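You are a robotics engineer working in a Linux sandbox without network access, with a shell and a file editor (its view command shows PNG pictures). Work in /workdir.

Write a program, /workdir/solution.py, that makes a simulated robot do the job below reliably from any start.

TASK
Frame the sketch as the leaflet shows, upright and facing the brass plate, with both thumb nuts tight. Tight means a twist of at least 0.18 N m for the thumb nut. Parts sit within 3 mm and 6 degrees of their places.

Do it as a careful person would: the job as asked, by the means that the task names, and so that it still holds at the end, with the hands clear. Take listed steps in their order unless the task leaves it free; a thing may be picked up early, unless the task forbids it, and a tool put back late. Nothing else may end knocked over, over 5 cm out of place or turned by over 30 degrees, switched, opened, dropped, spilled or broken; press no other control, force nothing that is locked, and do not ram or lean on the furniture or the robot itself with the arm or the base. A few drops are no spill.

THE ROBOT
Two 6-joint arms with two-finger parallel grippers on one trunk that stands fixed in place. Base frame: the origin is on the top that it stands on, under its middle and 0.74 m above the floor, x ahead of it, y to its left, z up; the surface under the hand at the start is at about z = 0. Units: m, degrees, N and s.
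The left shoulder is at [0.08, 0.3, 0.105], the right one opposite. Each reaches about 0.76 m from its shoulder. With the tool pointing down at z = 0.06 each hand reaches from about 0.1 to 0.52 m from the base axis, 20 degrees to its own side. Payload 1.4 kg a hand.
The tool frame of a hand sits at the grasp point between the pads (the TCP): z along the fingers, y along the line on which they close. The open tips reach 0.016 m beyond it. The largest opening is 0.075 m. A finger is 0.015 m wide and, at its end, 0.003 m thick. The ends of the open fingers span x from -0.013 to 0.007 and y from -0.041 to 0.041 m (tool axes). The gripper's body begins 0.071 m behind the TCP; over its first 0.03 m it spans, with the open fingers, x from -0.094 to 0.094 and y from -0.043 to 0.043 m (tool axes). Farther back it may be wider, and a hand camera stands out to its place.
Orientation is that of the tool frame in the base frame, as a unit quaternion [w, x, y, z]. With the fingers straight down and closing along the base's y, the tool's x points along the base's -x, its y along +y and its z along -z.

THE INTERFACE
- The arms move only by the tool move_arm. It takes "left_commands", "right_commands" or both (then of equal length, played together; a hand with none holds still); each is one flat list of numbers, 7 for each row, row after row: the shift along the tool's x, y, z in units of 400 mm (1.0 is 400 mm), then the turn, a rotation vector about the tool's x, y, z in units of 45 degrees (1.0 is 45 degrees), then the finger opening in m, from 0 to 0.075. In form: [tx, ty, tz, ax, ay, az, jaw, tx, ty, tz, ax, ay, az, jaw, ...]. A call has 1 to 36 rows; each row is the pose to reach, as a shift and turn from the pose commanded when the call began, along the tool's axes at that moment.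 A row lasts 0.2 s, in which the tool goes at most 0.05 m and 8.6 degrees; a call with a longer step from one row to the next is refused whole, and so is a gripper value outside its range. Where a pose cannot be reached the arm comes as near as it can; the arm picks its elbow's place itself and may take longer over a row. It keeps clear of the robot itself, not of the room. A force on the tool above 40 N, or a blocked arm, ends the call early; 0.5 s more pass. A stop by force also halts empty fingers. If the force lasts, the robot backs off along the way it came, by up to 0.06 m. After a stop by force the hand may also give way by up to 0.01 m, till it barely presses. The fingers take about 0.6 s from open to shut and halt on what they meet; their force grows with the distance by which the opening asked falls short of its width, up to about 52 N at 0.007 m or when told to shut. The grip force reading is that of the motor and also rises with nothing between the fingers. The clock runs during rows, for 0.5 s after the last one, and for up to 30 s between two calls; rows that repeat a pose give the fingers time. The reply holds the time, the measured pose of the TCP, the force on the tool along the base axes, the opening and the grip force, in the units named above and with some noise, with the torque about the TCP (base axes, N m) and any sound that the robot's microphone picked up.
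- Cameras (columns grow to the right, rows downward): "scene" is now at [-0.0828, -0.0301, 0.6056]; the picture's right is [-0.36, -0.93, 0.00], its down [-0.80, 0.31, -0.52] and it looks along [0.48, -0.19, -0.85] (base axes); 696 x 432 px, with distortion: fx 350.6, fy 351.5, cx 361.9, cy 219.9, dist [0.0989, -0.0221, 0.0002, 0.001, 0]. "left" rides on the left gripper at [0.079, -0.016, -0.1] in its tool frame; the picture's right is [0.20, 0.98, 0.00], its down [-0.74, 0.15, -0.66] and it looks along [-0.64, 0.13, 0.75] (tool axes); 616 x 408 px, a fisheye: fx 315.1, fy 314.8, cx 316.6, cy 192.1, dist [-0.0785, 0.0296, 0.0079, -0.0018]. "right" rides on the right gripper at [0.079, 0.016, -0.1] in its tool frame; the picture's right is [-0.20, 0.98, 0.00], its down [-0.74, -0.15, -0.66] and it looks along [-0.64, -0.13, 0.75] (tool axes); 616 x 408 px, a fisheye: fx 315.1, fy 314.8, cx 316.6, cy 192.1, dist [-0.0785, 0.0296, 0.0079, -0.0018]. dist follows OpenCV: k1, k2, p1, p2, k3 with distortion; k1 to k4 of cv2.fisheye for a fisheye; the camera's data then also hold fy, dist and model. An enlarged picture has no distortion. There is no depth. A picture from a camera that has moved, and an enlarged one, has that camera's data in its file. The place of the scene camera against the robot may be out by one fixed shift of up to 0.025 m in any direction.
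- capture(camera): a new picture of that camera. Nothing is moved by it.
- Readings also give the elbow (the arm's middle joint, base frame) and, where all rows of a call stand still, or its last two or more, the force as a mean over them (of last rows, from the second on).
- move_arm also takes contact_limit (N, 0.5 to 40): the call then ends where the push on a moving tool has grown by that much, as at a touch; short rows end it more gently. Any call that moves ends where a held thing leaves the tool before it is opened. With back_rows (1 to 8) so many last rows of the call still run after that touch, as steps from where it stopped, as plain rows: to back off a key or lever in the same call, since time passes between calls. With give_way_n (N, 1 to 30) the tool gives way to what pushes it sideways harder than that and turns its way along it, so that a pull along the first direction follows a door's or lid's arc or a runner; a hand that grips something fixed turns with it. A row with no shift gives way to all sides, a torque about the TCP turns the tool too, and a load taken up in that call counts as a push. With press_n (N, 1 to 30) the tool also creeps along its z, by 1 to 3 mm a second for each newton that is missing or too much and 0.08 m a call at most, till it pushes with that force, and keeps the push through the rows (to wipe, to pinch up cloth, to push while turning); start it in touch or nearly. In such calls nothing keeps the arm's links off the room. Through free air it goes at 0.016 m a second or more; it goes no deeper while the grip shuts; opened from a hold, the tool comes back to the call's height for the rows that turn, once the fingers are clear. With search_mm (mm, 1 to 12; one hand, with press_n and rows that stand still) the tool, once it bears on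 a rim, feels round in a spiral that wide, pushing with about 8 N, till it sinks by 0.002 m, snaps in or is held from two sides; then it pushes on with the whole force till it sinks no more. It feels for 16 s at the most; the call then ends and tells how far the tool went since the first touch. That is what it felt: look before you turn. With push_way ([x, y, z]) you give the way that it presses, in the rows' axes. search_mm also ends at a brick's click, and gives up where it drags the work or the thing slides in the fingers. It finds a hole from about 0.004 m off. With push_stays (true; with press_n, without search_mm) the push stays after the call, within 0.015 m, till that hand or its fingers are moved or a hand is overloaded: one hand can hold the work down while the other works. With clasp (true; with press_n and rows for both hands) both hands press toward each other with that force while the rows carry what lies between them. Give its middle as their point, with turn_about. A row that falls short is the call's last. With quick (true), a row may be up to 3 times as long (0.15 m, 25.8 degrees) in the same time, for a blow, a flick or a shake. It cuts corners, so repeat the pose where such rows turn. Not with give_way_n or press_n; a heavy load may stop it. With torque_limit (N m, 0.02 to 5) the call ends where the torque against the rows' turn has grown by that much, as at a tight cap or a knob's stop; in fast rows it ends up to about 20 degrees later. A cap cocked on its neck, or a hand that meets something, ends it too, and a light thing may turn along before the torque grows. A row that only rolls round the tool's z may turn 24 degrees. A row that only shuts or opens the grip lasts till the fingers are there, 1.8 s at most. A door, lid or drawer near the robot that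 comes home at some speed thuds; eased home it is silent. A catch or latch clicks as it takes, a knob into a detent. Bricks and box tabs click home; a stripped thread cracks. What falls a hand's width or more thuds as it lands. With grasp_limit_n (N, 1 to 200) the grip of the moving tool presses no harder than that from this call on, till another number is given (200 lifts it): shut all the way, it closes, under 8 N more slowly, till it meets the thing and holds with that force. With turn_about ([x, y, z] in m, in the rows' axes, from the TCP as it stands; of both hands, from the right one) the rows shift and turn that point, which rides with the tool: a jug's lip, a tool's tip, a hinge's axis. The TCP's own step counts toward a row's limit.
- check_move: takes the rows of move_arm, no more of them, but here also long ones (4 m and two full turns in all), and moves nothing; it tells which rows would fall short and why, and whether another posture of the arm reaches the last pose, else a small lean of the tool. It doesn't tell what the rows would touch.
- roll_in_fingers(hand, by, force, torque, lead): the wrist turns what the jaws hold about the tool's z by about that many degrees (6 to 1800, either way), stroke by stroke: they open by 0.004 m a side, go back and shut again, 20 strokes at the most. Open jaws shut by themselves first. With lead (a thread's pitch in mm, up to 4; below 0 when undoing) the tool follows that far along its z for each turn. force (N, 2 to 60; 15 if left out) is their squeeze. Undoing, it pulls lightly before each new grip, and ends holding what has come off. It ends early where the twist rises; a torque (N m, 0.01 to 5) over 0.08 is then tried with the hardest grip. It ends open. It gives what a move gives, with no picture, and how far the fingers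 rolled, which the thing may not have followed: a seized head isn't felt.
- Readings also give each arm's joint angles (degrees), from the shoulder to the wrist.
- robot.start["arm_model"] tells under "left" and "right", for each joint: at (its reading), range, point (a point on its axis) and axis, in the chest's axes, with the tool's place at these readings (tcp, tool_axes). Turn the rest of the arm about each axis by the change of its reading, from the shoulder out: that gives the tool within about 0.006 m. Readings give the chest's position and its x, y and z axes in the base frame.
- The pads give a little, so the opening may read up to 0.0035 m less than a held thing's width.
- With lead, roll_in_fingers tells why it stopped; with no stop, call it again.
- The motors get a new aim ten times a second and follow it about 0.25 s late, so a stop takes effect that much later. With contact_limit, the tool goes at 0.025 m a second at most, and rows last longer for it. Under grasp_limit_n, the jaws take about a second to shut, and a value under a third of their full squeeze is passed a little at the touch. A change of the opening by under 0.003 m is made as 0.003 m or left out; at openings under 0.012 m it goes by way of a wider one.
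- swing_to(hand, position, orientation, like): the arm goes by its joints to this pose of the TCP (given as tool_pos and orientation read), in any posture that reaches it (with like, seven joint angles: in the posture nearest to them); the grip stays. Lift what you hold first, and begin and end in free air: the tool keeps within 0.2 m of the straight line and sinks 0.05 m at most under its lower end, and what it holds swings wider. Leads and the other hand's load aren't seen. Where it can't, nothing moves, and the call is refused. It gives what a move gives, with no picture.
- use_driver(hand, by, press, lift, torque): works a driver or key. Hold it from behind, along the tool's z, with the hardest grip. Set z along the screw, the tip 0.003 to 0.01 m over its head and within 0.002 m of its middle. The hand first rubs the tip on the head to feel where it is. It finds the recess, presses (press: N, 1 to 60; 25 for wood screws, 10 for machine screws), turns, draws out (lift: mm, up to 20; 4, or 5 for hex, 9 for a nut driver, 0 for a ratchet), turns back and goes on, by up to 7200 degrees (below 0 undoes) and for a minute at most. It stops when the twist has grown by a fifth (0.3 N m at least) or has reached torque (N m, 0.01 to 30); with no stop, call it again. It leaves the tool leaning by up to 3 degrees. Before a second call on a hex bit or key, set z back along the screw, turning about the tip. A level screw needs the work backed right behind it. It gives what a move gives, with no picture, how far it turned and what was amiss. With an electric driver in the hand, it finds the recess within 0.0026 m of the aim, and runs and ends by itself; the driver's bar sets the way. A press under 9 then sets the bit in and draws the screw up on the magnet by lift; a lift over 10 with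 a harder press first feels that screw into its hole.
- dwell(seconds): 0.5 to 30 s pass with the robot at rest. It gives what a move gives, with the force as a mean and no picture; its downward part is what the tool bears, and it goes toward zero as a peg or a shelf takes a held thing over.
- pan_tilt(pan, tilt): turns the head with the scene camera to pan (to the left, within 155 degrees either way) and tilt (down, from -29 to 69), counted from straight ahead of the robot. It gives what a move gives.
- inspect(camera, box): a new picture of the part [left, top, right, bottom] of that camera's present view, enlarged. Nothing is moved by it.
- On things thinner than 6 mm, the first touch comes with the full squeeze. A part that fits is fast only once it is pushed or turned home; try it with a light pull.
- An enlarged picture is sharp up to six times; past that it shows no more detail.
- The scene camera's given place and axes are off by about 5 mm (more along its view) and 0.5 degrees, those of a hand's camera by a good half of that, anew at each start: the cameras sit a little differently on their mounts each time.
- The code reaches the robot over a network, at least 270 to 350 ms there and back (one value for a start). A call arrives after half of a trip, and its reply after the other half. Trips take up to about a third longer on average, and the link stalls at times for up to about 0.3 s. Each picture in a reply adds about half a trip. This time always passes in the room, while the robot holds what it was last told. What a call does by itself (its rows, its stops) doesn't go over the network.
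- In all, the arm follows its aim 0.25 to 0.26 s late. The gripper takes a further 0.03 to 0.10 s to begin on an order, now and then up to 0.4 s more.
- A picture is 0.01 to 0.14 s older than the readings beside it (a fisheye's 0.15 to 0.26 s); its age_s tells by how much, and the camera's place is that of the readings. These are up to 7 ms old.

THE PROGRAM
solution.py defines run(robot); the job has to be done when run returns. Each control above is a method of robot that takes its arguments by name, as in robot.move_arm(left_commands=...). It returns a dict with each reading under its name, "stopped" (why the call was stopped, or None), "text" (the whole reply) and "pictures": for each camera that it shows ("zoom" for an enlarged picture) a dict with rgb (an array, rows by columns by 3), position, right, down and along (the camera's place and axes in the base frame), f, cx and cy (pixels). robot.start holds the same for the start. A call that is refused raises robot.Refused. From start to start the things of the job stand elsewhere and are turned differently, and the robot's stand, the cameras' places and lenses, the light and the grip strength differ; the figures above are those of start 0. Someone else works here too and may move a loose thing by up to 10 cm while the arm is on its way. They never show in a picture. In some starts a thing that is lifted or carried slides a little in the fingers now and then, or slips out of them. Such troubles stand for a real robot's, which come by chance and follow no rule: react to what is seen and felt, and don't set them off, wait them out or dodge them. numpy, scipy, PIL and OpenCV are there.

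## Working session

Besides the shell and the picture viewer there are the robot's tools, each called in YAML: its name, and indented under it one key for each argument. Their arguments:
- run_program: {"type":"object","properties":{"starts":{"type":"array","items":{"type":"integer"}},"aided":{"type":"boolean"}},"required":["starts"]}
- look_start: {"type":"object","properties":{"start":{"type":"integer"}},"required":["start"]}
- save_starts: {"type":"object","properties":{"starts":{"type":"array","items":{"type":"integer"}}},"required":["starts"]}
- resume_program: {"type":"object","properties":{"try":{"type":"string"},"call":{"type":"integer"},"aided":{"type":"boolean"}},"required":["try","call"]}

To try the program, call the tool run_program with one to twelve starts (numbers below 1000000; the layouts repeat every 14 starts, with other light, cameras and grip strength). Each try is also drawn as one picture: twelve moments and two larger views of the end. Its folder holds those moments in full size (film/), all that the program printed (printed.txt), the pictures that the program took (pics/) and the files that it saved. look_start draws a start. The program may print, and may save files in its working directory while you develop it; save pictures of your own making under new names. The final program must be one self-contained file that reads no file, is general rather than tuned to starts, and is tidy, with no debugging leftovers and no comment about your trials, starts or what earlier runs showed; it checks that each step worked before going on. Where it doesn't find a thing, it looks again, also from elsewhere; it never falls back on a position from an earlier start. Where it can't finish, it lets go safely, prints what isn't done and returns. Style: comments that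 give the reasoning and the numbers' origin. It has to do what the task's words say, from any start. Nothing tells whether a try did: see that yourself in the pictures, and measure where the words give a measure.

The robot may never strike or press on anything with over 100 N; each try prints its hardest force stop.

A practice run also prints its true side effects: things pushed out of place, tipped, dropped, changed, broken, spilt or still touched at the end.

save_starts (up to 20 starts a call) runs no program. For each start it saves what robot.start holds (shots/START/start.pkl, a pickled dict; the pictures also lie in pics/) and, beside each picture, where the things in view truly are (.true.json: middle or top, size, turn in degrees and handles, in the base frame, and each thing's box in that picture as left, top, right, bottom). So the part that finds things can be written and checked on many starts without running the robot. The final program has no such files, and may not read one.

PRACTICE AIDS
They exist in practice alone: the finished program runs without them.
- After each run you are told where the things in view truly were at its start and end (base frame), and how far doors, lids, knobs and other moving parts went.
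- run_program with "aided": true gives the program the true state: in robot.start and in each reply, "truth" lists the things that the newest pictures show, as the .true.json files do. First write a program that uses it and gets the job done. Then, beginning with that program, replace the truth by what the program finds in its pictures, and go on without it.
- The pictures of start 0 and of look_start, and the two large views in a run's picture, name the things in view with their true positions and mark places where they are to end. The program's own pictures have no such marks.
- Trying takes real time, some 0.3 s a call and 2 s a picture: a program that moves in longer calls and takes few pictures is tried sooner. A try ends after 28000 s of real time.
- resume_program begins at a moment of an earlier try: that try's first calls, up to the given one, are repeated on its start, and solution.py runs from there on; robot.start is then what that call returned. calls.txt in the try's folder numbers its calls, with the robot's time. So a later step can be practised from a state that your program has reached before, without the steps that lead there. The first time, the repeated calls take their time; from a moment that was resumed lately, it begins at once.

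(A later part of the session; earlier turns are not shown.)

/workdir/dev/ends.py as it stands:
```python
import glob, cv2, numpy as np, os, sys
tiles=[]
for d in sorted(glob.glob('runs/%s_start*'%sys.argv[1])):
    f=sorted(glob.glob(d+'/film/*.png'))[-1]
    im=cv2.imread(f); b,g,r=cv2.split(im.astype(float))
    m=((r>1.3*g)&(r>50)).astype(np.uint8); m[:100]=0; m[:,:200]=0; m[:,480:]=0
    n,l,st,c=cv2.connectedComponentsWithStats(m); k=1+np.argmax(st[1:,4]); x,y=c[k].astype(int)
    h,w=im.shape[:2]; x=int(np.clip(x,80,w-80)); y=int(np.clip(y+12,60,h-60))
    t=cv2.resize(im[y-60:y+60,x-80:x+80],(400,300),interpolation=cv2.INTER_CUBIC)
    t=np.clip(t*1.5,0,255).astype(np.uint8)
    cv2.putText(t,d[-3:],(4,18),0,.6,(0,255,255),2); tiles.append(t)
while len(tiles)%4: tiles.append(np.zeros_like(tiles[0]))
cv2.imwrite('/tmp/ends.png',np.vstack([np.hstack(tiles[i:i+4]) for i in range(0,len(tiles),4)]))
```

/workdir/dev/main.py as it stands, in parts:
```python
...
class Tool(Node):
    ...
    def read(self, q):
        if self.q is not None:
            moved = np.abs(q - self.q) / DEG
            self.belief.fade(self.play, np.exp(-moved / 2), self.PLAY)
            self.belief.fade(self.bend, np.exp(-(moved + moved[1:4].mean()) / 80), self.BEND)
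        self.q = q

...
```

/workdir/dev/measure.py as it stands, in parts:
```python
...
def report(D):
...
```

run_program:
  starts: [409,410,411,412,413,414,415,416,417,418,419]

```text
start 409: the program ran to its end; ended at 1583 s after 763 calls; force stops 0; side effects: none; picture: runs/082_start409/film.png
truly, at the start (base frame, m): frame base middle [0.219, -0.157, 0.073], turned -75.0 degrees; frame side middle [0.429, -0.372, 0.051], turned 50.0 degrees; frame side middle [0.234, -0.317, 0.051], turned 170.0 degrees; ball and cone sketch middle [0.427, -0.152, 0.053], turned -67.0 degrees; window mount middle [0.39, -0.168, 0.053], turned -67.0 degrees; acrylic pane middle [0.354, -0.183, 0.053], turned -67.0 degrees; top rail middle [0.264, 0.085, 0.007], turned -29.0 degrees; thumb nut middle [0.289, -0.428, 0.009], turned -125.0 degrees; thumb nut middle [0.333, -0.363, 0.009], turned -154.0 degrees; manikin chest middle [0.351, 0.31, 0.05], turned -90.0 degrees; manikin forearm middle [0.281, 0.277, 0.052], turned -90.0 degrees; manikin forearm middle [0.281, 0.347, 0.052], turned -90.0 degrees; manikin thigh middle [0.351, 0.425, 0.05], turned -90.0 degrees; peg board middle [0.283, 0.35, 0.021], turned -90.0 degrees; manikin shin middle [0.288, 0.425, 0.05], turned -90.0 degrees; sheet rack middle [0.388, -0.169, 0.012], turned -67.0 degrees
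truly, at the end (base frame, m): frame base middle [0.155, -0.022, 0.073], turned -119.0 degrees; frame side middle [0.192, 0.044, 0.067], turned 60.0 degrees; frame side middle [0.117, -0.088, 0.067], turned -119.0 degrees; ball and cone sketch middle [0.164, -0.028, 0.068], turned -120.0 degrees; window mount middle [0.155, -0.022, 0.068], turned -120.0 degrees; acrylic pane middle [0.144, -0.017, 0.068], turned -120.0 degrees; top rail middle [0.154, -0.022, 0.125], turned 60.0 degrees; thumb nut middle [0.194, 0.047, 0.141], turned -71.0 degrees; thumb nut middle [0.116, -0.091, 0.141], turned -111.0 degrees; manikin chest middle [0.351, 0.31, 0.05], turned -90.0 degrees; manikin forearm middle [0.281, 0.277, 0.052], turned -90.0 degrees; manikin forearm middle [0.281, 0.347, 0.052], turned -90.0 degrees; manikin thigh middle [0.351, 0.425, 0.05], turned -90.0 degrees; peg board middle [0.283, 0.35, 0.021], turned -90.0 degrees; manikin shin middle [0.288, 0.425, 0.05], turned -90.0 degrees; manikin upper arm middle [0.213, 0.313, 0.033], turned -90.0 degrees
the side isn't where it was; trying again

start 410: the program ran to its end; ended at 1942 s after 913 calls; force stops 0; side effects: none; picture: runs/082_start410/film.png
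truly, at the start (base frame, m): frame base middle [0.195, -0.215, 0.073], turned -91.0 degrees; frame side middle [0.004, -0.403, 0.051], turned -155.0 degrees; frame side middle [0.42, -0.218, 0.051], turned -141.0 degrees; ball and cone sketch middle [0.368, -0.342, 0.053], turned -89.0 degrees; window mount middle [0.328, -0.343, 0.053], turned -89.0 degrees; acrylic pane middle [0.288, -0.343, 0.053], turned -89.0 degrees; top rail middle [0.319, -0.024, 0.007], turned -65.0 degrees; thumb nut middle [0.282, -0.489, 0.009], turned 106.0 degrees; manikin thigh middle [0.351, 0.325, 0.05], turned -90.0 degrees; manikin chest middle [0.351, 0.21, 0.05], turned -90.0 degrees; manikin shin middle [0.288, 0.325, 0.05], turned -90.0 degrees; sheet rack middle [0.325, -0.343, 0.012], turned -89.0 degrees; manikin forearm middle [0.281, 0.247, 0.052], turned -90.0 degrees; peg board middle [0.283, 0.25, 0.021], turned -90.0 degrees; manikin forearm middle [0.281, 0.177, 0.052], turned -90.0 degrees; framing leaflet middle [0.589, -0.28, 0.133], turned -90.0 degrees
truly, at the end (base frame, m): frame base middle [0.162, -0.031, 0.073], turned -90.0 degrees; frame side middle [0.162, -0.107, 0.067], turned -90.0 degrees; frame side middle [0.162, 0.045, 0.067], turned 90.0 degrees; ball and cone sketch middle [0.173, -0.032, 0.068], turned -90.0 degrees; window mount middle [0.162, -0.031, 0.068], turned -90.0 degrees; acrylic pane middle [0.151, -0.031, 0.068], turned -90.0 degrees; top rail middle [0.162, -0.03, 0.125], turned 90.0 degrees; thumb nut middle [0.161, 0.048, 0.141], turned -161.0 degrees; thumb nut middle [0.162, -0.11, 0.141], turned 81.0 degrees; manikin thigh middle [0.351, 0.325, 0.05], turned -90.0 degrees; manikin chest middle [0.351, 0.21, 0.05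], turned -90.0 degrees; manikin shin middle [0.288, 0.325, 0.05], turned -90.0 degrees; manikin forearm middle [0.281, 0.247, 0.052], turned -90.0 degrees; peg board middle [0.283, 0.25, 0.021], turned -90.0 degrees; manikin forearm middle [0.281, 0.177, 0.052], turned -90.0 degrees; manikin upper arm middle [0.213, 0.213, 0.033], turned -90.0 degrees
stopped in row 8 (right hand): the held thing left the tool; the commanded pose is now the measured one; trying again
the top rail isn't where it was; trying again

start 411: the program ran to its end; ended at 2071 s after 852 calls; force stops 0; side effects: none; picture: runs/082_start411/film.png
truly, at the start (base frame, m): frame base middle [0.241, -0.283, 0.073], turned 177.0 degrees; frame side middle [0.33, -0.489, 0.051], turned 134.0 degrees; frame side middle [0.216, -0.111, 0.051], turned 35.0 degrees; ball and cone sketch middle [0.383, -0.116, 0.053], turned -81.0 degrees; window mount middle [0.343, -0.122, 0.053], turned -81.0 degrees; acrylic pane middle [0.304, -0.129, 0.053], turned -81.0 degrees; top rail middle [0.26, 0.055, 0.007], turned 3.0 degrees; thumb nut middle [0.421, -0.37, 0.009], turned 178.0 degrees; manikin chest middle [0.351, 0.31, 0.05], turned -90.0 degrees; manikin forearm middle [0.281, 0.277, 0.052], turned -90.0 degrees; manikin forearm middle [0.281, 0.347, 0.052], turned -90.0 degrees; manikin thigh middle [0.351, 0.425, 0.05], turned -90.0 degrees; peg board middle [0.283, 0.35, 0.021], turned -90.0 degrees; manikin shin middle [0.288, 0.425, 0.05], turned -90.0 degrees; manikin upper arm middle [0.213, 0.313, 0.033], turned -90.0 degrees; sheet rack middle [0.341, -0.122, 0.012], turned -81.0 degrees
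truly, at the end (base frame, m): frame base middle [0.186, -0.028, 0.073], turned -140.0 degrees; frame side middle [0.244, 0.022, 0.067], turned 41.0 degrees; frame side middle [0.128, -0.077, 0.067], turned -139.0 degrees; ball and cone sketch middle [0.193, -0.037, 0.068], turned -140.0 degrees; window mount middle [0.186, -0.028, 0.068], turned -140.0 degrees; acrylic pane middle [0.178, -0.02, 0.068], turned -140.0 degrees; top rail middle [0.185, -0.027, 0.125], turned 40.0 degrees; thumb nut middle [0.126, -0.079, 0.141], turned -162.0 degrees; thumb nut middle [0.246, 0.023, 0.141], turned -172.0 degrees; manikin chest middle [0.351, 0.31, 0.05], turned -90.0 degrees; manikin forearm middle [0.281, 0.277, 0.052], turned -90.0 degrees; manikin forearm middle [0.281, 0.347, 0.052], turned -90.0 degrees; manikin thigh middle [0.351, 0.425, 0.05], turned -90.0 degrees; peg board middle [0.283, 0.35, 0.021], turned -90.0 degrees; manikin shin middle [0.288, 0.425, 0.05], turned -90.0 degrees; manikin upper arm middle [0.213, 0.313, 0.033], turned -90.0 degrees

start 412: the program ran to its end; ended at 1684 s after 783 calls; force stops 0; side effects: none; picture: runs/082_start412/film.png
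truly, at the start (base frame, m): frame base middle [0.202, -0.179, 0.073], turned -87.0 degrees; frame side middle [0.219, -0.386, 0.051], turned 120.0 degrees; frame side middle [0.282, -0.356, 0.051], turned -87.0 degrees; ball and cone sketch middle [0.37, -0.124, 0.053], turned -93.0 degrees; window mount middle [0.33, -0.122, 0.053], turned -93.0 degrees; acrylic pane middle [0.29, -0.12, 0.053], turned -93.0 degrees; top rail middle [0.231, 0.046, 0.007], turned -162.0 degrees; thumb nut middle [0.363, -0.361, 0.009], turned 43.0 degrees; thumb nut middle [0.096, -0.126, 0.009], turned -74.0 degrees; manikin chest middle [0.301, 0.26, 0.05], turned -90.0 degrees; manikin thigh middle [0.301, 0.375, 0.05], turned -90.0 degrees; framing leaflet middle [0.551, -0.222, 0.133], turned -97.0 degrees; manikin forearm middle [0.231, 0.297, 0.052], turned -90.0 degrees; manikin shin middle [0.238, 0.375, 0.05], turned -90.0 degrees; manikin forearm middle [0.231, 0.227, 0.052], turned -90.0 degrees; peg board middle [0.233, 0.3, 0.021], turned -90.0 degrees
truly, at the end (base frame, m): frame base middle [0.188, -0.046, 0.073], turned -96.0 degrees; frame side middle [0.179, -0.121, 0.067], turned -97.0 degrees; frame side middle [0.196, 0.03, 0.067], turned 84.0 degrees; ball and cone sketch middle [0.199, -0.048, 0.068], turned -96.0 degrees; window mount middle [0.188, -0.046, 0.068], turned -96.0 degrees; acrylic pane middle [0.178, -0.044, 0.068], turned -96.0 degrees; top rail middle [0.188, -0.046, 0.125], turned -97.0 degrees; thumb nut middle [0.196, 0.033, 0.141], turned 94.0 degrees; thumb nut middle [0.179, -0.124, 0.141], turned -140.0 degrees; manikin chest middle [0.301, 0.26, 0.05], turned -90.0 degrees; manikin thigh middle [0.301, 0.375, 0.05], turned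 -90.0 degrees; manikin forearm middle [0.231, 0.297, 0.052], turned -90.0 degrees; manikin shin middle [0.238, 0.375, 0.05], turned -90.0 degrees; manikin forearm middle [0.231, 0.227, 0.052], turned -90.0 degrees; peg board middle [0.233, 0.3, 0.021], turned -90.0 degrees; manikin leaflet middle [0.519, 0.49, 0.133], turned -90.0 degrees

start 413: the program ran to its end; ended at 1481 s after 837 calls; force stops 0; side effects: none; picture: runs/082_start413/film.png
truly, at the start (base frame, m): frame base middle [0.128, -0.119, 0.073], turned 2.0 degrees; frame side middle [0.241, -0.263, 0.051], turned 152.0 degrees; frame side middle [0.42, -0.328, 0.051], turned 4.0 degrees; ball and cone sketch middle [0.434, -0.106, 0.053], turned -108.0 degrees; window mount middle [0.396, -0.093, 0.053], turned -108.0 degrees; acrylic pane middle [0.358, -0.081, 0.053], turned -108.0 degrees; top rail middle [0.342, 0.107, 0.007], turned -41.0 degrees; thumb nut middle [0.27, -0.136, 0.009], turned -8.0 degrees; manikin chest middle [0.351, 0.31, 0.05], turned -90.0 degrees; manikin forearm middle [0.281, 0.277, 0.052], turned -90.0 degrees; manikin forearm middle [0.281, 0.347, 0.052], turned -90.0 degrees; manikin thigh middle [0.351, 0.425, 0.05], turned -90.0 degrees; peg board middle [0.283, 0.35, 0.021], turned -90.0 degrees; manikin shin middle [0.288, 0.425, 0.05], turned -90.0 degrees; manikin upper arm middle [0.213, 0.313, 0.033], turned -90.0 degrees; sheet rack middle [0.394, -0.093, 0.012], turned -108.0 degrees
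truly, at the end (base frame, m): frame base middle [0.159, -0.019, 0.073], turned -86.0 degrees; frame side middle [0.165, -0.095, 0.067], turned -85.0 degrees; frame side middle [0.153, 0.057, 0.067], turned 95.0 degrees; ball and cone sketch middle [0.17, -0.019, 0.068], turned -86.0 degrees; window mount middle [0.159, -0.019, 0.068], turned -86.0 degrees; acrylic pane middle [0.148, -0.02, 0.068], turned -86.0 degrees; top rail middle [0.158, -0.018, 0.125], turned -86.0 degrees; thumb nut middle [0.153, 0.06, 0.141], turned 2.0 degrees; thumb nut middle [0.165, -0.097, 0.141], turned 118.0 degrees; manikin chest middle [0.351, 0.31, 0.05], turned -90.0 degrees; manikin forearm middle [0.281, 0.277, 0.052], turned -90.0 degrees; manikin forearm middle [0.281, 0.347, 0.052], turned -90.0 degrees; manikin thigh middle [0.351, 0.425, 0.05], turned -90.0 degrees; peg board middle [0.283, 0.35, 0.021], turned -90.0 degrees; manikin shin middle [0.288, 0.425, 0.05], turned -90.0 degrees; manikin upper arm middle [0.213, 0.313, 0.033], turned -90.0 degrees

start 414: the program ran to its end; ended at 1556 s after 692 calls; force stops 0; side effects: none; picture: runs/082_start414/film.png
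truly, at the start (base frame, m): frame base middle [0.174, -0.122, 0.073], turned -144.0 degrees; frame side middle [0.363, -0.299, 0.051], turned 34.0 degrees; frame side middle [0.424, -0.243, 0.051], turned 13.0 degrees; ball and cone sketch middle [0.411, -0.089, 0.053], turned -87.0 degrees; window mount middle [0.371, -0.091, 0.053], turned -87.0 degrees; acrylic pane middle [0.331, -0.094, 0.053], turned -87.0 degrees; top rail middle [0.264, 0.147, 0.007], turned -9.0 degrees; thumb nut middle [0.235, -0.301, 0.009], turned -58.0 degrees; thumb nut middle [0.292, -0.272, 0.009], turned 122.0 degrees; manikin chest middle [0.351, 0.41, 0.05], turned -90.0 degrees; manikin forearm middle [0.281, 0.377, 0.052], turned -90.0 degrees; manikin forearm middle [0.281, 0.447, 0.052], turned -90.0 degrees; framing leaflet middle [0.575, -0.176, 0.133], turned -87.0 degrees; peg board middle [0.283, 0.45, 0.021], turned -90.0 degrees; sheet rack middle [0.369, -0.092, 0.012], turned -87.0 degrees; manikin upper arm middle [0.213, 0.413, 0.033], turned -90.0 degrees
truly, at the end (base frame, m): frame base middle [0.18, -0.033, 0.073], turned -139.0 degrees; frame side middle [0.122, -0.082, 0.067], turned -139.0 degrees; frame side middle [0.238, 0.017, 0.067], turned 41.0 degrees; ball and cone sketch middle [0.187, -0.042, 0.068], turned -139.0 degrees; window mount middle [0.181, -0.033, 0.068], turned -139.0 degrees; acrylic pane middle [0.172, -0.024, 0.068], turned -139.0 degrees; top rail middle [0.179, -0.032, 0.125], turned 41.0 degrees; thumb nut middle [0.12, -0.084, 0.141], turned -9.0 degrees; thumb nut middle [0.24, 0.019, 0.141], turned 126.0 degrees; manikin chest middle [0.351, 0.41, 0.05], turned -90.0 degrees; manikin forearm middle [0.281, 0.377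, 0.052], turned -90.0 degrees; manikin forearm middle [0.281, 0.447, 0.052], turned -90.0 degrees; peg board middle [0.283, 0.45, 0.021], turned -90.0 degrees; manikin upper arm middle [0.213, 0.413, 0.033], turned -90.0 degrees; manikin thigh middle [0.351, 0.525, 0.05], turned -90.0 degrees; manikin shin middle [0.288, 0.525, 0.05], turned -90.0 degrees

start 415: the program ran to its end; ended at 1592 s after 730 calls; force stops 0; side effects: none; picture: runs/082_start415/film.png
truly, at the start (base frame, m): frame base middle [0.098, -0.477, 0.073], turned -154.0 degrees; frame side middle [0.227, -0.316, 0.051], turned -16.0 degrees; frame side middle [0.405, -0.376, 0.051], turned 152.0 degrees; ball and cone sketch middle [0.431, -0.246, 0.053], turned -84.0 degrees; window mount middle [0.391, -0.25, 0.053], turned -84.0 degrees; acrylic pane middle [0.352, -0.254, 0.053], turned -84.0 degrees; top rail middle [0.263, -0.06, 0.007], turned 52.0 degrees; thumb nut middle [0.285, -0.249, 0.009], turned 156.0 degrees; thumb nut middle [0.284, -0.392, 0.009], turned 85.0 degrees; manikin thigh middle [0.351, 0.325, 0.05], turned -90.0 degrees; manikin chest middle [0.351, 0.21, 0.05], turned -90.0 degrees; sheet rack middle [0.389, -0.25, 0.012], turned -84.0 degrees; manikin shin middle [0.288, 0.325, 0.05], turned -90.0 degrees; manikin forearm middle [0.281, 0.247, 0.052], turned -90.0 degrees; peg board middle [0.283, 0.25, 0.021], turned -90.0 degrees; manikin forearm middle [0.281, 0.177, 0.052], turned -90.0 degrees
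truly, at the end (base frame, m): frame base middle [0.239, -0.097, 0.073], turned -104.0 degrees; frame side middle [0.22, -0.17, 0.067], turned -104.0 degrees; frame side middle [0.258, -0.023, 0.067], turned 77.0 degrees; ball and cone sketch middle [0.25, -0.099, 0.068], turned -104.0 degrees; window mount middle [0.24, -0.097, 0.068], turned -105.0 degrees; acrylic pane middle [0.229, -0.095, 0.068], turned -105.0 degrees; top rail middle [0.239, -0.096, 0.125], turned 75.0 degrees; thumb nut middle [0.22, -0.173, 0.141], turned -174.0 degrees; thumb nut middle [0.259, -0.02, 0.141], turned 146.0 degrees; manikin thigh middle [0.351, 0.325, 0.05], turned -90.0 degrees; manikin chest middle [0.351, 0.21, 0.05], turned -90.0 degrees; manikin shin middle [0.288, 0.325, 0.05], turned -90.0 degrees; manikin forearm middle [0.281, 0.247, 0.052], turned -90.0 degrees; peg board middle [0.283, 0.25, 0.021], turned -90.0 degrees; manikin forearm middle [0.281, 0.177, 0.052], turned -90.0 degrees; manikin upper arm middle [0.213, 0.213, 0.033], turned -90.0 degrees

start 416: the program ran to its end; ended at 1704 s after 722 calls; force stops 0; side effects: none; picture: runs/082_start416/film.png
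truly, at the start (base frame, m): frame base middle [0.159, -0.002, 0.073], turned -68.0 degrees; frame side middle [0.129, -0.394, 0.051], turned 55.0 degrees; frame side middle [0.179, -0.459, 0.051], turned -10.0 degrees; ball and cone sketch middle [0.403, -0.247, 0.053], turned -85.0 degrees; window mount middle [0.368, -0.25, 0.053], turned -85.0 degrees; acrylic pane middle [0.328, -0.253, 0.053], turned -85.0 degrees; top rail middle [0.292, -0.04, 0.007], turned -98.0 degrees; thumb nut middle [0.255, -0.284, 0.009], turned 93.0 degrees; thumb nut middle [0.278, -0.416, 0.009], turned 83.0 degrees; manikin chest middle [0.351, 0.26, 0.05], turned -90.0 degrees; manikin thigh middle [0.351, 0.375, 0.05], turned -90.0 degrees; sheet rack middle [0.366, -0.25, 0.012], turned -85.0 degrees; manikin forearm middle [0.281, 0.297, 0.052], turned -90.0 degrees; manikin forearm middle [0.281, 0.227, 0.052], turned -90.0 degrees; manikin shin middle [0.288, 0.375, 0.05], turned -90.0 degrees; peg board middle [0.283, 0.3, 0.021], turned -90.0 degrees
truly, at the end (base frame, m): frame base middle [0.158, -0.001, 0.073], turned -68.0 degrees; frame side middle [0.187, -0.072, 0.067], turned -67.0 degrees; frame side middle [0.13, 0.069, 0.067], turned 113.0 degrees; ball and cone sketch middle [0.169, 0.003, 0.068], turned -68.0 degrees; window mount middle [0.158, -0.001, 0.068], turned -68.0 degrees; acrylic pane middle [0.149, -0.006, 0.068], turned -68.0 degrees; top rail middle [0.158, -0.003, 0.125], turned -68.0 degrees; thumb nut middle [0.188, -0.075, 0.141], turned 171.0 degrees; thumb nut middle [0.129, 0.072, 0.141], turned 161.0 degrees; manikin chest middle [0.351, 0.26, 0.05], turned -90.0 degrees; manikin thigh middle [0.351, 0.375, 0.05], turned -90.0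 degrees; manikin forearm middle [0.281, 0.297, 0.052], turned -90.0 degrees; manikin shin middle [0.288, 0.375, 0.05], turned -90.0 degrees; manikin forearm middle [0.281, 0.227, 0.052], turned -90.0 degrees; peg board middle [0.283, 0.3, 0.021], turned -90.0 degrees; manikin upper arm middle [0.213, 0.263, 0.033], turned -90.0 degrees

start 417: the program ran to its end; ended at 1625 s after 835 calls; force stops 0; side effects: none; picture: runs/082_start417/film.png
truly, at the start (base frame, m): frame base middle [0.376, -0.448, 0.073], turned -99.0 degrees; frame side middle [0.249, -0.407, 0.051], turned 87.0 degrees; frame side middle [0.171, -0.445, 0.051], turned 64.0 degrees; ball and cone sketch middle [0.415, -0.197, 0.053], turned -107.0 degrees; window mount middle [0.382, -0.186, 0.053], turned -107.0 degrees; acrylic pane middle [0.344, -0.175, 0.053], turned -107.0 degrees; top rail middle [0.131, -0.124, 0.007], turned 21.0 degrees; thumb nut middle [0.216, -0.243, 0.009], turned 114.0 degrees; thumb nut middle [0.27, -0.493, 0.009], turned 30.0 degrees; manikin thigh middle [0.351, 0.325, 0.05], turned -90.0 degrees; manikin chest middle [0.351, 0.21, 0.05], turned -90.0 degrees; manikin shin middle [0.288, 0.325, 0.05], turned -90.0 degrees; manikin forearm middle [0.281, 0.247, 0.052], turned -90.0 degrees; peg board middle [0.283, 0.25, 0.021], turned -90.0 degrees; manikin forearm middle [0.281, 0.177, 0.052], turned -90.0 degrees; manikin upper arm middle [0.213, 0.213, 0.033], turned -90.0 degrees
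truly, at the end (base frame, m): frame base middle [0.251, -0.092, 0.073], turned -108.0 degrees; frame side middle [0.275, -0.019, 0.067], turned 73.0 degrees; frame side middle [0.228, -0.164, 0.067], turned -109.0 degrees; ball and cone sketch middle [0.262, -0.096, 0.068], turned -108.0 degrees; window mount middle [0.252, -0.091, 0.068], turned -108.0 degrees; acrylic pane middle [0.241, -0.088, 0.068], turned -108.0 degrees; top rail middle [0.251, -0.092, 0.125], turned 72.0 degrees; thumb nut middle [0.227, -0.167, 0.141], turned -180.0 degrees; thumb nut middle [0.275, -0.017, 0.141], turned 119.0 degrees; manikin thigh middle [0.351, 0.325, 0.05], turned -90.0 degrees; manikin chest middle [0.351, 0.21, 0.05], turned -90.0 degrees; manikin shin middle [0.288, 0.325, 0.05], turned -90.0 degrees; manikin forearm middle [0.281, 0.247, 0.052], turned -90.0 degrees; peg board middle [0.283, 0.25, 0.021], turned -90.0 degrees; manikin forearm middle [0.281, 0.177, 0.052], turned -90.0 degrees; manikin upper arm middle [0.213, 0.213, 0.033], turned -90.0 degrees

start 418: the program ran to its end; ended at 1954 s after 795 calls; force stops 0; side effects: none; picture: runs/082_start418/film.png
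truly, at the start (base frame, m): frame base middle [0.201, -0.204, 0.073], turned -89.0 degrees; frame side middle [0.221, -0.051, 0.051], turned 113.0 degrees; frame side middle [0.108, -0.141, 0.051], turned -176.0 degrees; ball and cone sketch middle [0.377, -0.148, 0.053], turned -93.0 degrees; window mount middle [0.337, -0.147, 0.053], turned -93.0 degrees; acrylic pane middle [0.297, -0.145, 0.053], turned -93.0 degrees; top rail middle [0.168, 0.085, 0.007], turned 21.0 degrees; thumb nut middle [0.356, -0.273, 0.009], turned -49.0 degrees; thumb nut middle [0.26, -0.418, 0.009], turned 142.0 degrees; manikin chest middle [0.301, 0.26, 0.05], turned -90.0 degrees; manikin thigh middle [0.301, 0.375, 0.05], turned -90.0 degrees; manikin forearm middle [0.231, 0.297, 0.052], turned -90.0 degrees; manikin shin middle [0.238, 0.375, 0.05], turned -90.0 degrees; manikin forearm middle [0.231, 0.227, 0.052], turned -90.0 degrees; sheet rack middle [0.335, -0.147, 0.012], turned -93.0 degrees; peg board middle [0.233, 0.3, 0.021], turned -90.0 degrees
truly, at the end (base frame, m): frame base middle [0.204, -0.081, 0.073], turned -93.0 degrees; frame side middle [0.208, -0.005, 0.067], turned 88.0 degrees; frame side middle [0.2, -0.157, 0.067], turned -93.0 degrees; ball and cone sketch middle [0.215, -0.081, 0.068], turned -93.0 degrees; window mount middle [0.204, -0.081, 0.068], turned -93.0 degrees; acrylic pane middle [0.193, -0.08, 0.068], turned -93.0 degrees; top rail middle [0.203, -0.08, 0.125], turned 87.0 degrees; thumb nut middle [0.2, -0.16, 0.141], turned 8.0 degrees; thumb nut middle [0.208, -0.002, 0.141], turned -33.0 degrees; manikin chest middle [0.301, 0.26, 0.05], turned -90.0 degrees; manikin thigh middle [0.301, 0.375, 0.05], turned -90.0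 degrees; manikin forearm middle [0.231, 0.297, 0.052], turned -90.0 degrees; manikin shin middle [0.238, 0.375, 0.05], turned -90.0 degrees; manikin forearm middle [0.231, 0.227, 0.052], turned -90.0 degrees; peg board middle [0.233, 0.3, 0.021], turned -90.0 degrees; manikin leaflet middle [0.519, 0.49, 0.133], turned -90.0 degrees
stopped in row 6 (right hand): the held thing left the tool; the commanded pose is now the measured one; trying again
stopped in row 6 (right hand): the held thing left the tool; the commanded pose is now the measured one; trying again

start 419: the program ran to its end; ended at 1629 s after 701 calls; force stops 0; side effects: none; picture: runs/082_start419/film.png
truly, at the start (base frame, m): frame base middle [0.19, -0.1, 0.073], turned -99.0 degrees; frame side middle [0.329, -0.316, 0.051], turned -21.0 degrees; frame side middle [0.389, -0.367, 0.051], turned -34.0 degrees; ball and cone sketch middle [0.384, -0.115, 0.053], turned -73.0 degrees; window mount middle [0.346, -0.126, 0.053], turned -73.0 degrees; acrylic pane middle [0.308, -0.138, 0.053], turned -73.0 degrees; top rail middle [0.247, 0.132, 0.007], turned 163.0 degrees; thumb nut middle [0.1, -0.073, 0.009], turned 51.0 degrees; thumb nut middle [0.281, -0.276, 0.009], turned 174.0 degrees; manikin chest middle [0.301, 0.36, 0.05], turned -90.0 degrees; framing leaflet middle [0.552, -0.213, 0.133], turned -88.0 degrees; manikin forearm middle [0.231, 0.327, 0.052], turned -90.0 degrees; manikin forearm middle [0.231, 0.397, 0.052], turned -90.0 degrees; sheet rack middle [0.344, -0.127, 0.012], turned -73.0 degrees; manikin thigh middle [0.301, 0.475, 0.05], turned -90.0 degrees; peg board middle [0.233, 0.4, 0.021], turned -90.0 degrees
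truly, at the end (base frame, m): frame base middle [0.2, -0.042, 0.073], turned -97.0 degrees; frame side middle [0.209, 0.034, 0.067], turned 83.0 degrees; frame side middle [0.19, -0.117, 0.067], turned -96.0 degrees; ball and cone sketch middle [0.21, -0.042, 0.068], turned -97.0 degrees; window mount middle [0.2, -0.042, 0.068], turned -97.0 degrees; acrylic pane middle [0.188, -0.041, 0.068], turned -97.0 degrees; top rail middle [0.199, -0.041, 0.125], turned -97.0 degrees; thumb nut middle [0.19, -0.12, 0.141], turned 32.0 degrees; thumb nut middle [0.209, 0.037, 0.141], turned -121.0 degrees; manikin chest middle [0.301, 0.36, 0.05], turned -90.0 degrees; manikin forearm middle [0.231, 0.327, 0.052], turned -90.0 degrees; manikin forearm middle [0.231, 0.397, 0.052], turned -90.0 degrees; manikin thigh middle [0.301, 0.475, 0.05], turned -90.0 degrees; peg board middle [0.233, 0.4, 0.021], turned -90.0 degrees; manikin shin middle [0.238, 0.475, 0.05], turned -90.0 degrees; sheet rack middle [0.345, -0.127, 0.012], turned -73.0 degrees
the fingers didn't get down to the side; trying again
```

```bash
cd /workdir && cat > dev/m082.py <<'E'
from measure import report
report({
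409:[(.155,-.022,.073,-119),(.192,.044,.067,60),(.117,-.088,.067,-119),(.164,-.028,.068,-120),(.155,-.022,.068,-120),(.144,-.017,.068,-120),(.154,-.022,.125,60),(.194,.047,.141,0),(.116,-.091,.141,0)],
410:[(.162,-.031,.073,-90),(.162,-.107,.067,-90),(.162,.045,.067,90),(.173,-.032,.068,-90),(.162,-.031,.068,-90),(.151,-.031,.068,-90),(.162,-.03,.125,90),(.161,.048,.141,0),(.162,-.11,.141,0)],
411:[(.186,-.028,.073,-140),(.244,.022,.067,41),(.128,-.077,.067,-139),(.193,-.037,.068,-140),(.186,-.028,.068,-140),(.178,-.02,.068,-140),(.185,-.027,.125,40),(.126,-.079,.141,0),(.246,.023,.141,0)],
412:[(.188,-.046,.073,-96),(.179,-.121,.067,-97),(.196,.03,.067,84),(.199,-.048,.068,-96),(.188,-.046,.068,-96),(.178,-.044,.068,-96),(.188,-.046,.125,-97),(.196,.033,.141,0),(.179,-.124,.141,0)],
413:[(.159,-.019,.073,-86),(.165,-.095,.067,-85),(.153,.057,.067,95),(.17,-.019,.068,-86),(.159,-.019,.068,-86),(.148,-.02,.068,-86),(.158,-.018,.125,-86),(.153,.06,.141,0),(.165,-.097,.141,0)],
414:[(.18,-.033,.073,-139),(.122,-.082,.067,-139),(.238,.017,.067,41),(.187,-.042,.068,-139),(.181,-.033,.068,-139),(.172,-.024,.068,-139),(.179,-.032,.125,41),(.12,-.084,.141,0),(.24,.019,.141,0)],
415:[(.239,-.097,.073,-104),(.22,-.17,.067,-104),(.258,-.023,.067,77),(.25,-.099,.068,-104),(.24,-.097,.068,-105),(.229,-.095,.068,-105),(.239,-.096,.125,75),(.22,-.173,.141,0),(.259,-.02,.141,0)],
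416:[(.158,-.001,.073,-68),(.187,-.072,.067,-67),(.13,.069,.067,113),(.169,.003,.068,-68),(.158,-.001,.068,-68),(.149,-.006,.068,-68),(.158,-.003,.125,-68),(.188,-.075,.141,0),(.129,.072,.141,0)],
417:[(.251,-.092,.073,-108),(.275,-.019,.067,73),(.228,-.164,.067,-109),(.262,-.096,.068,-108),(.252,-.091,.068,-108),(.241,-.088,.068,-108),(.251,-.092,.125,72),(.227,-.167,.141,0),(.275,-.017,.141,0)],
418:[(.204,-.081,.073,-93),(.208,-.005,.067,88),(.2,-.157,.067,-93),(.215,-.081,.068,-93),(.204,-.081,.068,-93),(.193,-.08,.068,-93),(.203,-.08,.125,87),(.2,-.16,.141,0),(.208,-.002,.141,0)],
419:[(.2,-.042,.073,-97),(.209,.034,.067,83),(.19,-.117,.067,-96),(.21,-.042,.068,-97),(.2,-.042,.068,-97),(.188,-.041,.068,-97),(.199,-.041,.125,-97),(.19,-.12,.141,0),(.209,.037,.141,0)],
})
E
cd dev && python m082.py; cd .. && python dev/ends.py 082
```

```text
409 worst mm 1.4 worst deg 1 [0.5 1.2 0.9 0.  1.4 1.  0.7 0.7]
410 worst mm 1.0 worst deg 0 [0. 0. 1. 0. 0. 1. 1. 0.]
411 worst mm 1.4 worst deg 1 [1.2 0.3 0.6 0.  1.  1.4 0.6 0.6]
412 worst mm 1.3 worst deg 1 [1.2 0.4 0.9 0.  1.3 0.  0.5 0.9]
413 worst mm 1.4 worst deg 1 [0.7 0.7 0.8 0.  0.2 1.4 0.5 0.9]
414 worst mm 1.4 worst deg 0 [1.1 0.7 0.7 1.  1.  1.4 0.9 0.4]
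415 worst mm 1.0 worst deg 1 [1.  0.7 0.7 1.  0.9 1.  0.7 1. ]
416 worst mm 2.0 worst deg 1 [0.8 0.7 0.8 0.  1.5 2.  0.9 0.6]
417 worst mm 1.4 worst deg 1 [0.9 0.6 0.8 1.4 0.8 0.  0.4 0.4]
418 worst mm 1.4 worst deg 1 [0.1 0.1 0.6 0.  0.4 1.4 0.2 0.2]
419 worst mm 1.6 worst deg 1 [0.6 0.9 1.6 0.  1.1 1.4 0.6 0.9]
```

View /tmp/ends.png

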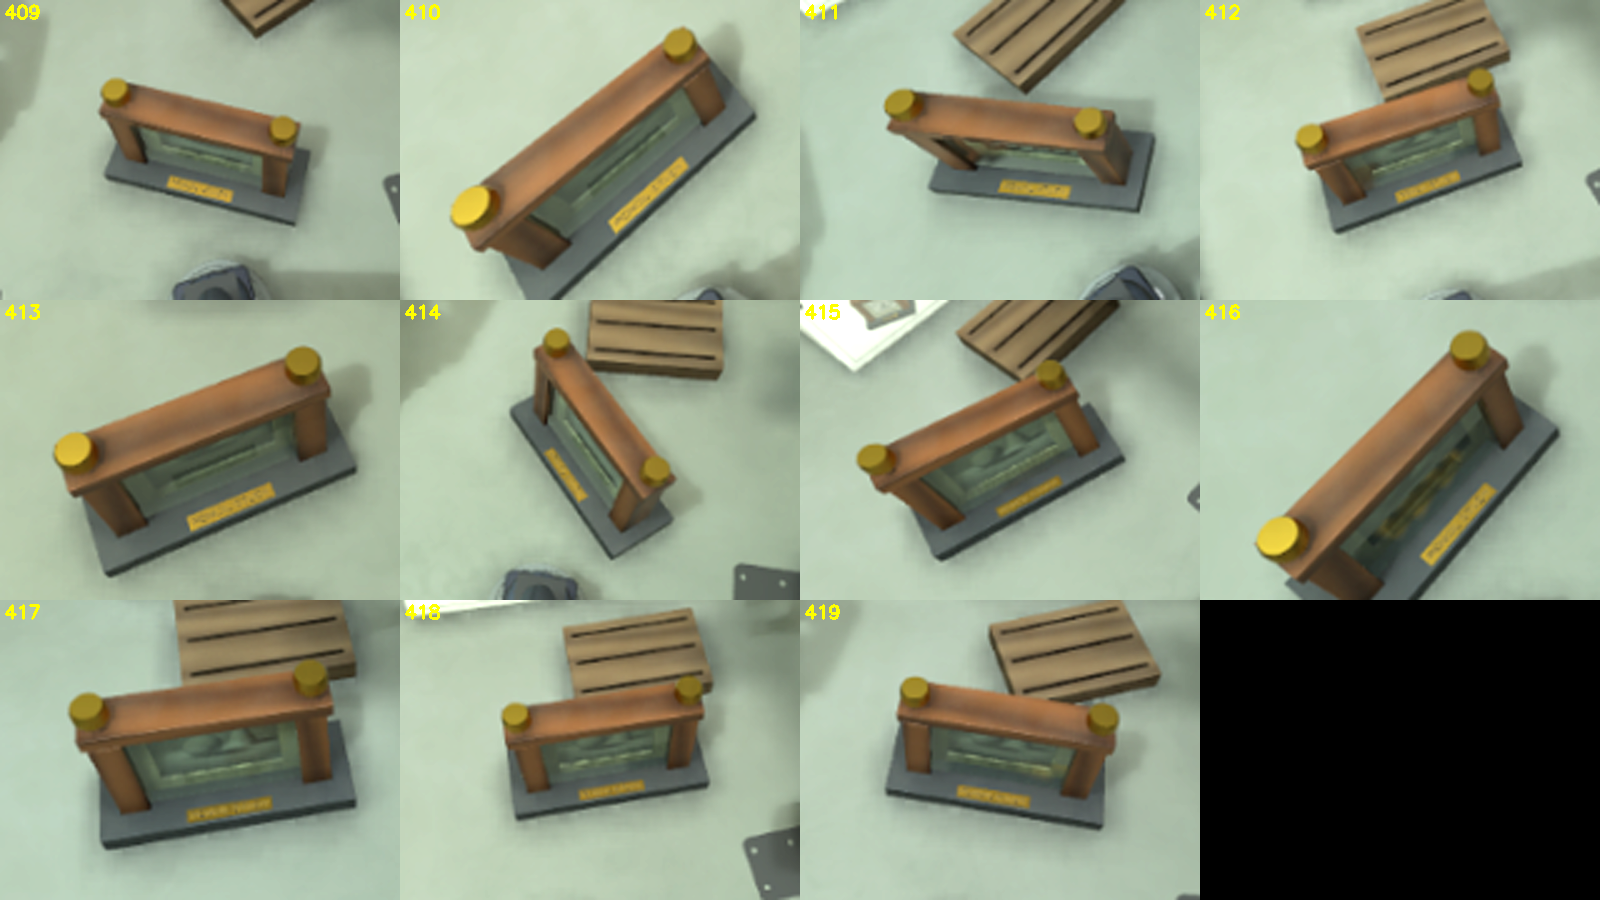

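```bash
cd /workdir; python - <<'E'
import glob,re
for f in sorted(glob.glob('runs/081_*/log.txt')):
    L=open(f).read().split('STEP tightening it')[1:]
    out=[]
    for s in L:
        t=[(int(m[1]),float(m[2]),float(m[3])) for m in re.finditer(r'turned (-?\d+) ([\d.]+) \[[^,]+, [^,]+, (-?[\d.]+)\]',s.split('STEP')[0])]
        t=[x for x in t if 0<x[0]<=10]
        out.append('%.2f turns: '%t[-1][1]+' '.join('%.2f'%x[2] for x in t[-7:]))
    print(f.split('/')[1][-3:],' | '.join(out))
E
```

```text
233 6.00 turns: -0.01 0.04 0.05 0.20 0.31 0.23 0.36 | 5.78 turns: 0.05 0.13 0.22 0.25 0.28 0.36 0.59
235 5.67 turns: 0.04 0.03 0.02 0.10 0.15 0.29 0.43 | 5.67 turns: 0.08 0.08 0.13 0.24 0.32 0.14 0.36
400 5.83 turns: 0.02 0.00 0.04 0.12 0.14 0.33 0.52 | 5.67 turns: 0.02 0.06 0.10 0.07 0.17 0.35 0.55
401 5.83 turns: 0.04 0.08 0.06 0.10 0.27 0.37 0.55 | 5.78 turns: 0.07 0.07 0.07 0.10 0.13 0.29 0.37
402 5.83 turns: 0.06 0.06 0.08 0.06 0.25 0.38 0.51 | 5.78 turns: 0.08 0.12 0.14 0.26 0.32 0.13 0.39
403 5.78 turns: 0.01 0.09 0.03 0.14 0.15 0.27 0.39 | 6.14 turns: 0.17 0.12 0.19 0.30 0.06 0.23 0.42
404 5.67 turns: -0.01 0.03 0.03 0.07 0.09 0.27 0.42 | 5.96 turns: 0.00 0.00 0.05 0.06 0.15 0.39 0.44
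405 5.83 turns: 0.02 0.06 0.05 0.10 0.19 0.34 0.47 | 5.67 turns: 0.02 0.07 0.05 0.08 0.08 0.26 0.44
406 5.83 turns: 0.00 0.05 0.05 0.07 0.17 0.33 0.49 | 6.04 turns: 0.02 0.07 0.10 0.20 0.15 0.37 0.43
407 5.67 turns: -0.02 0.01 0.02 0.13 0.16 0.30 0.45 | 6.14 turns: 0.08 0.08 0.21 0.27 0.30 0.16 0.35
408 5.78 turns: 0.00 0.02 0.04 0.15 0.24 0.32 0.40 | 5.78 turns: 0.09 0.09 0.24 0.29 0.26 0.16 0.52
```

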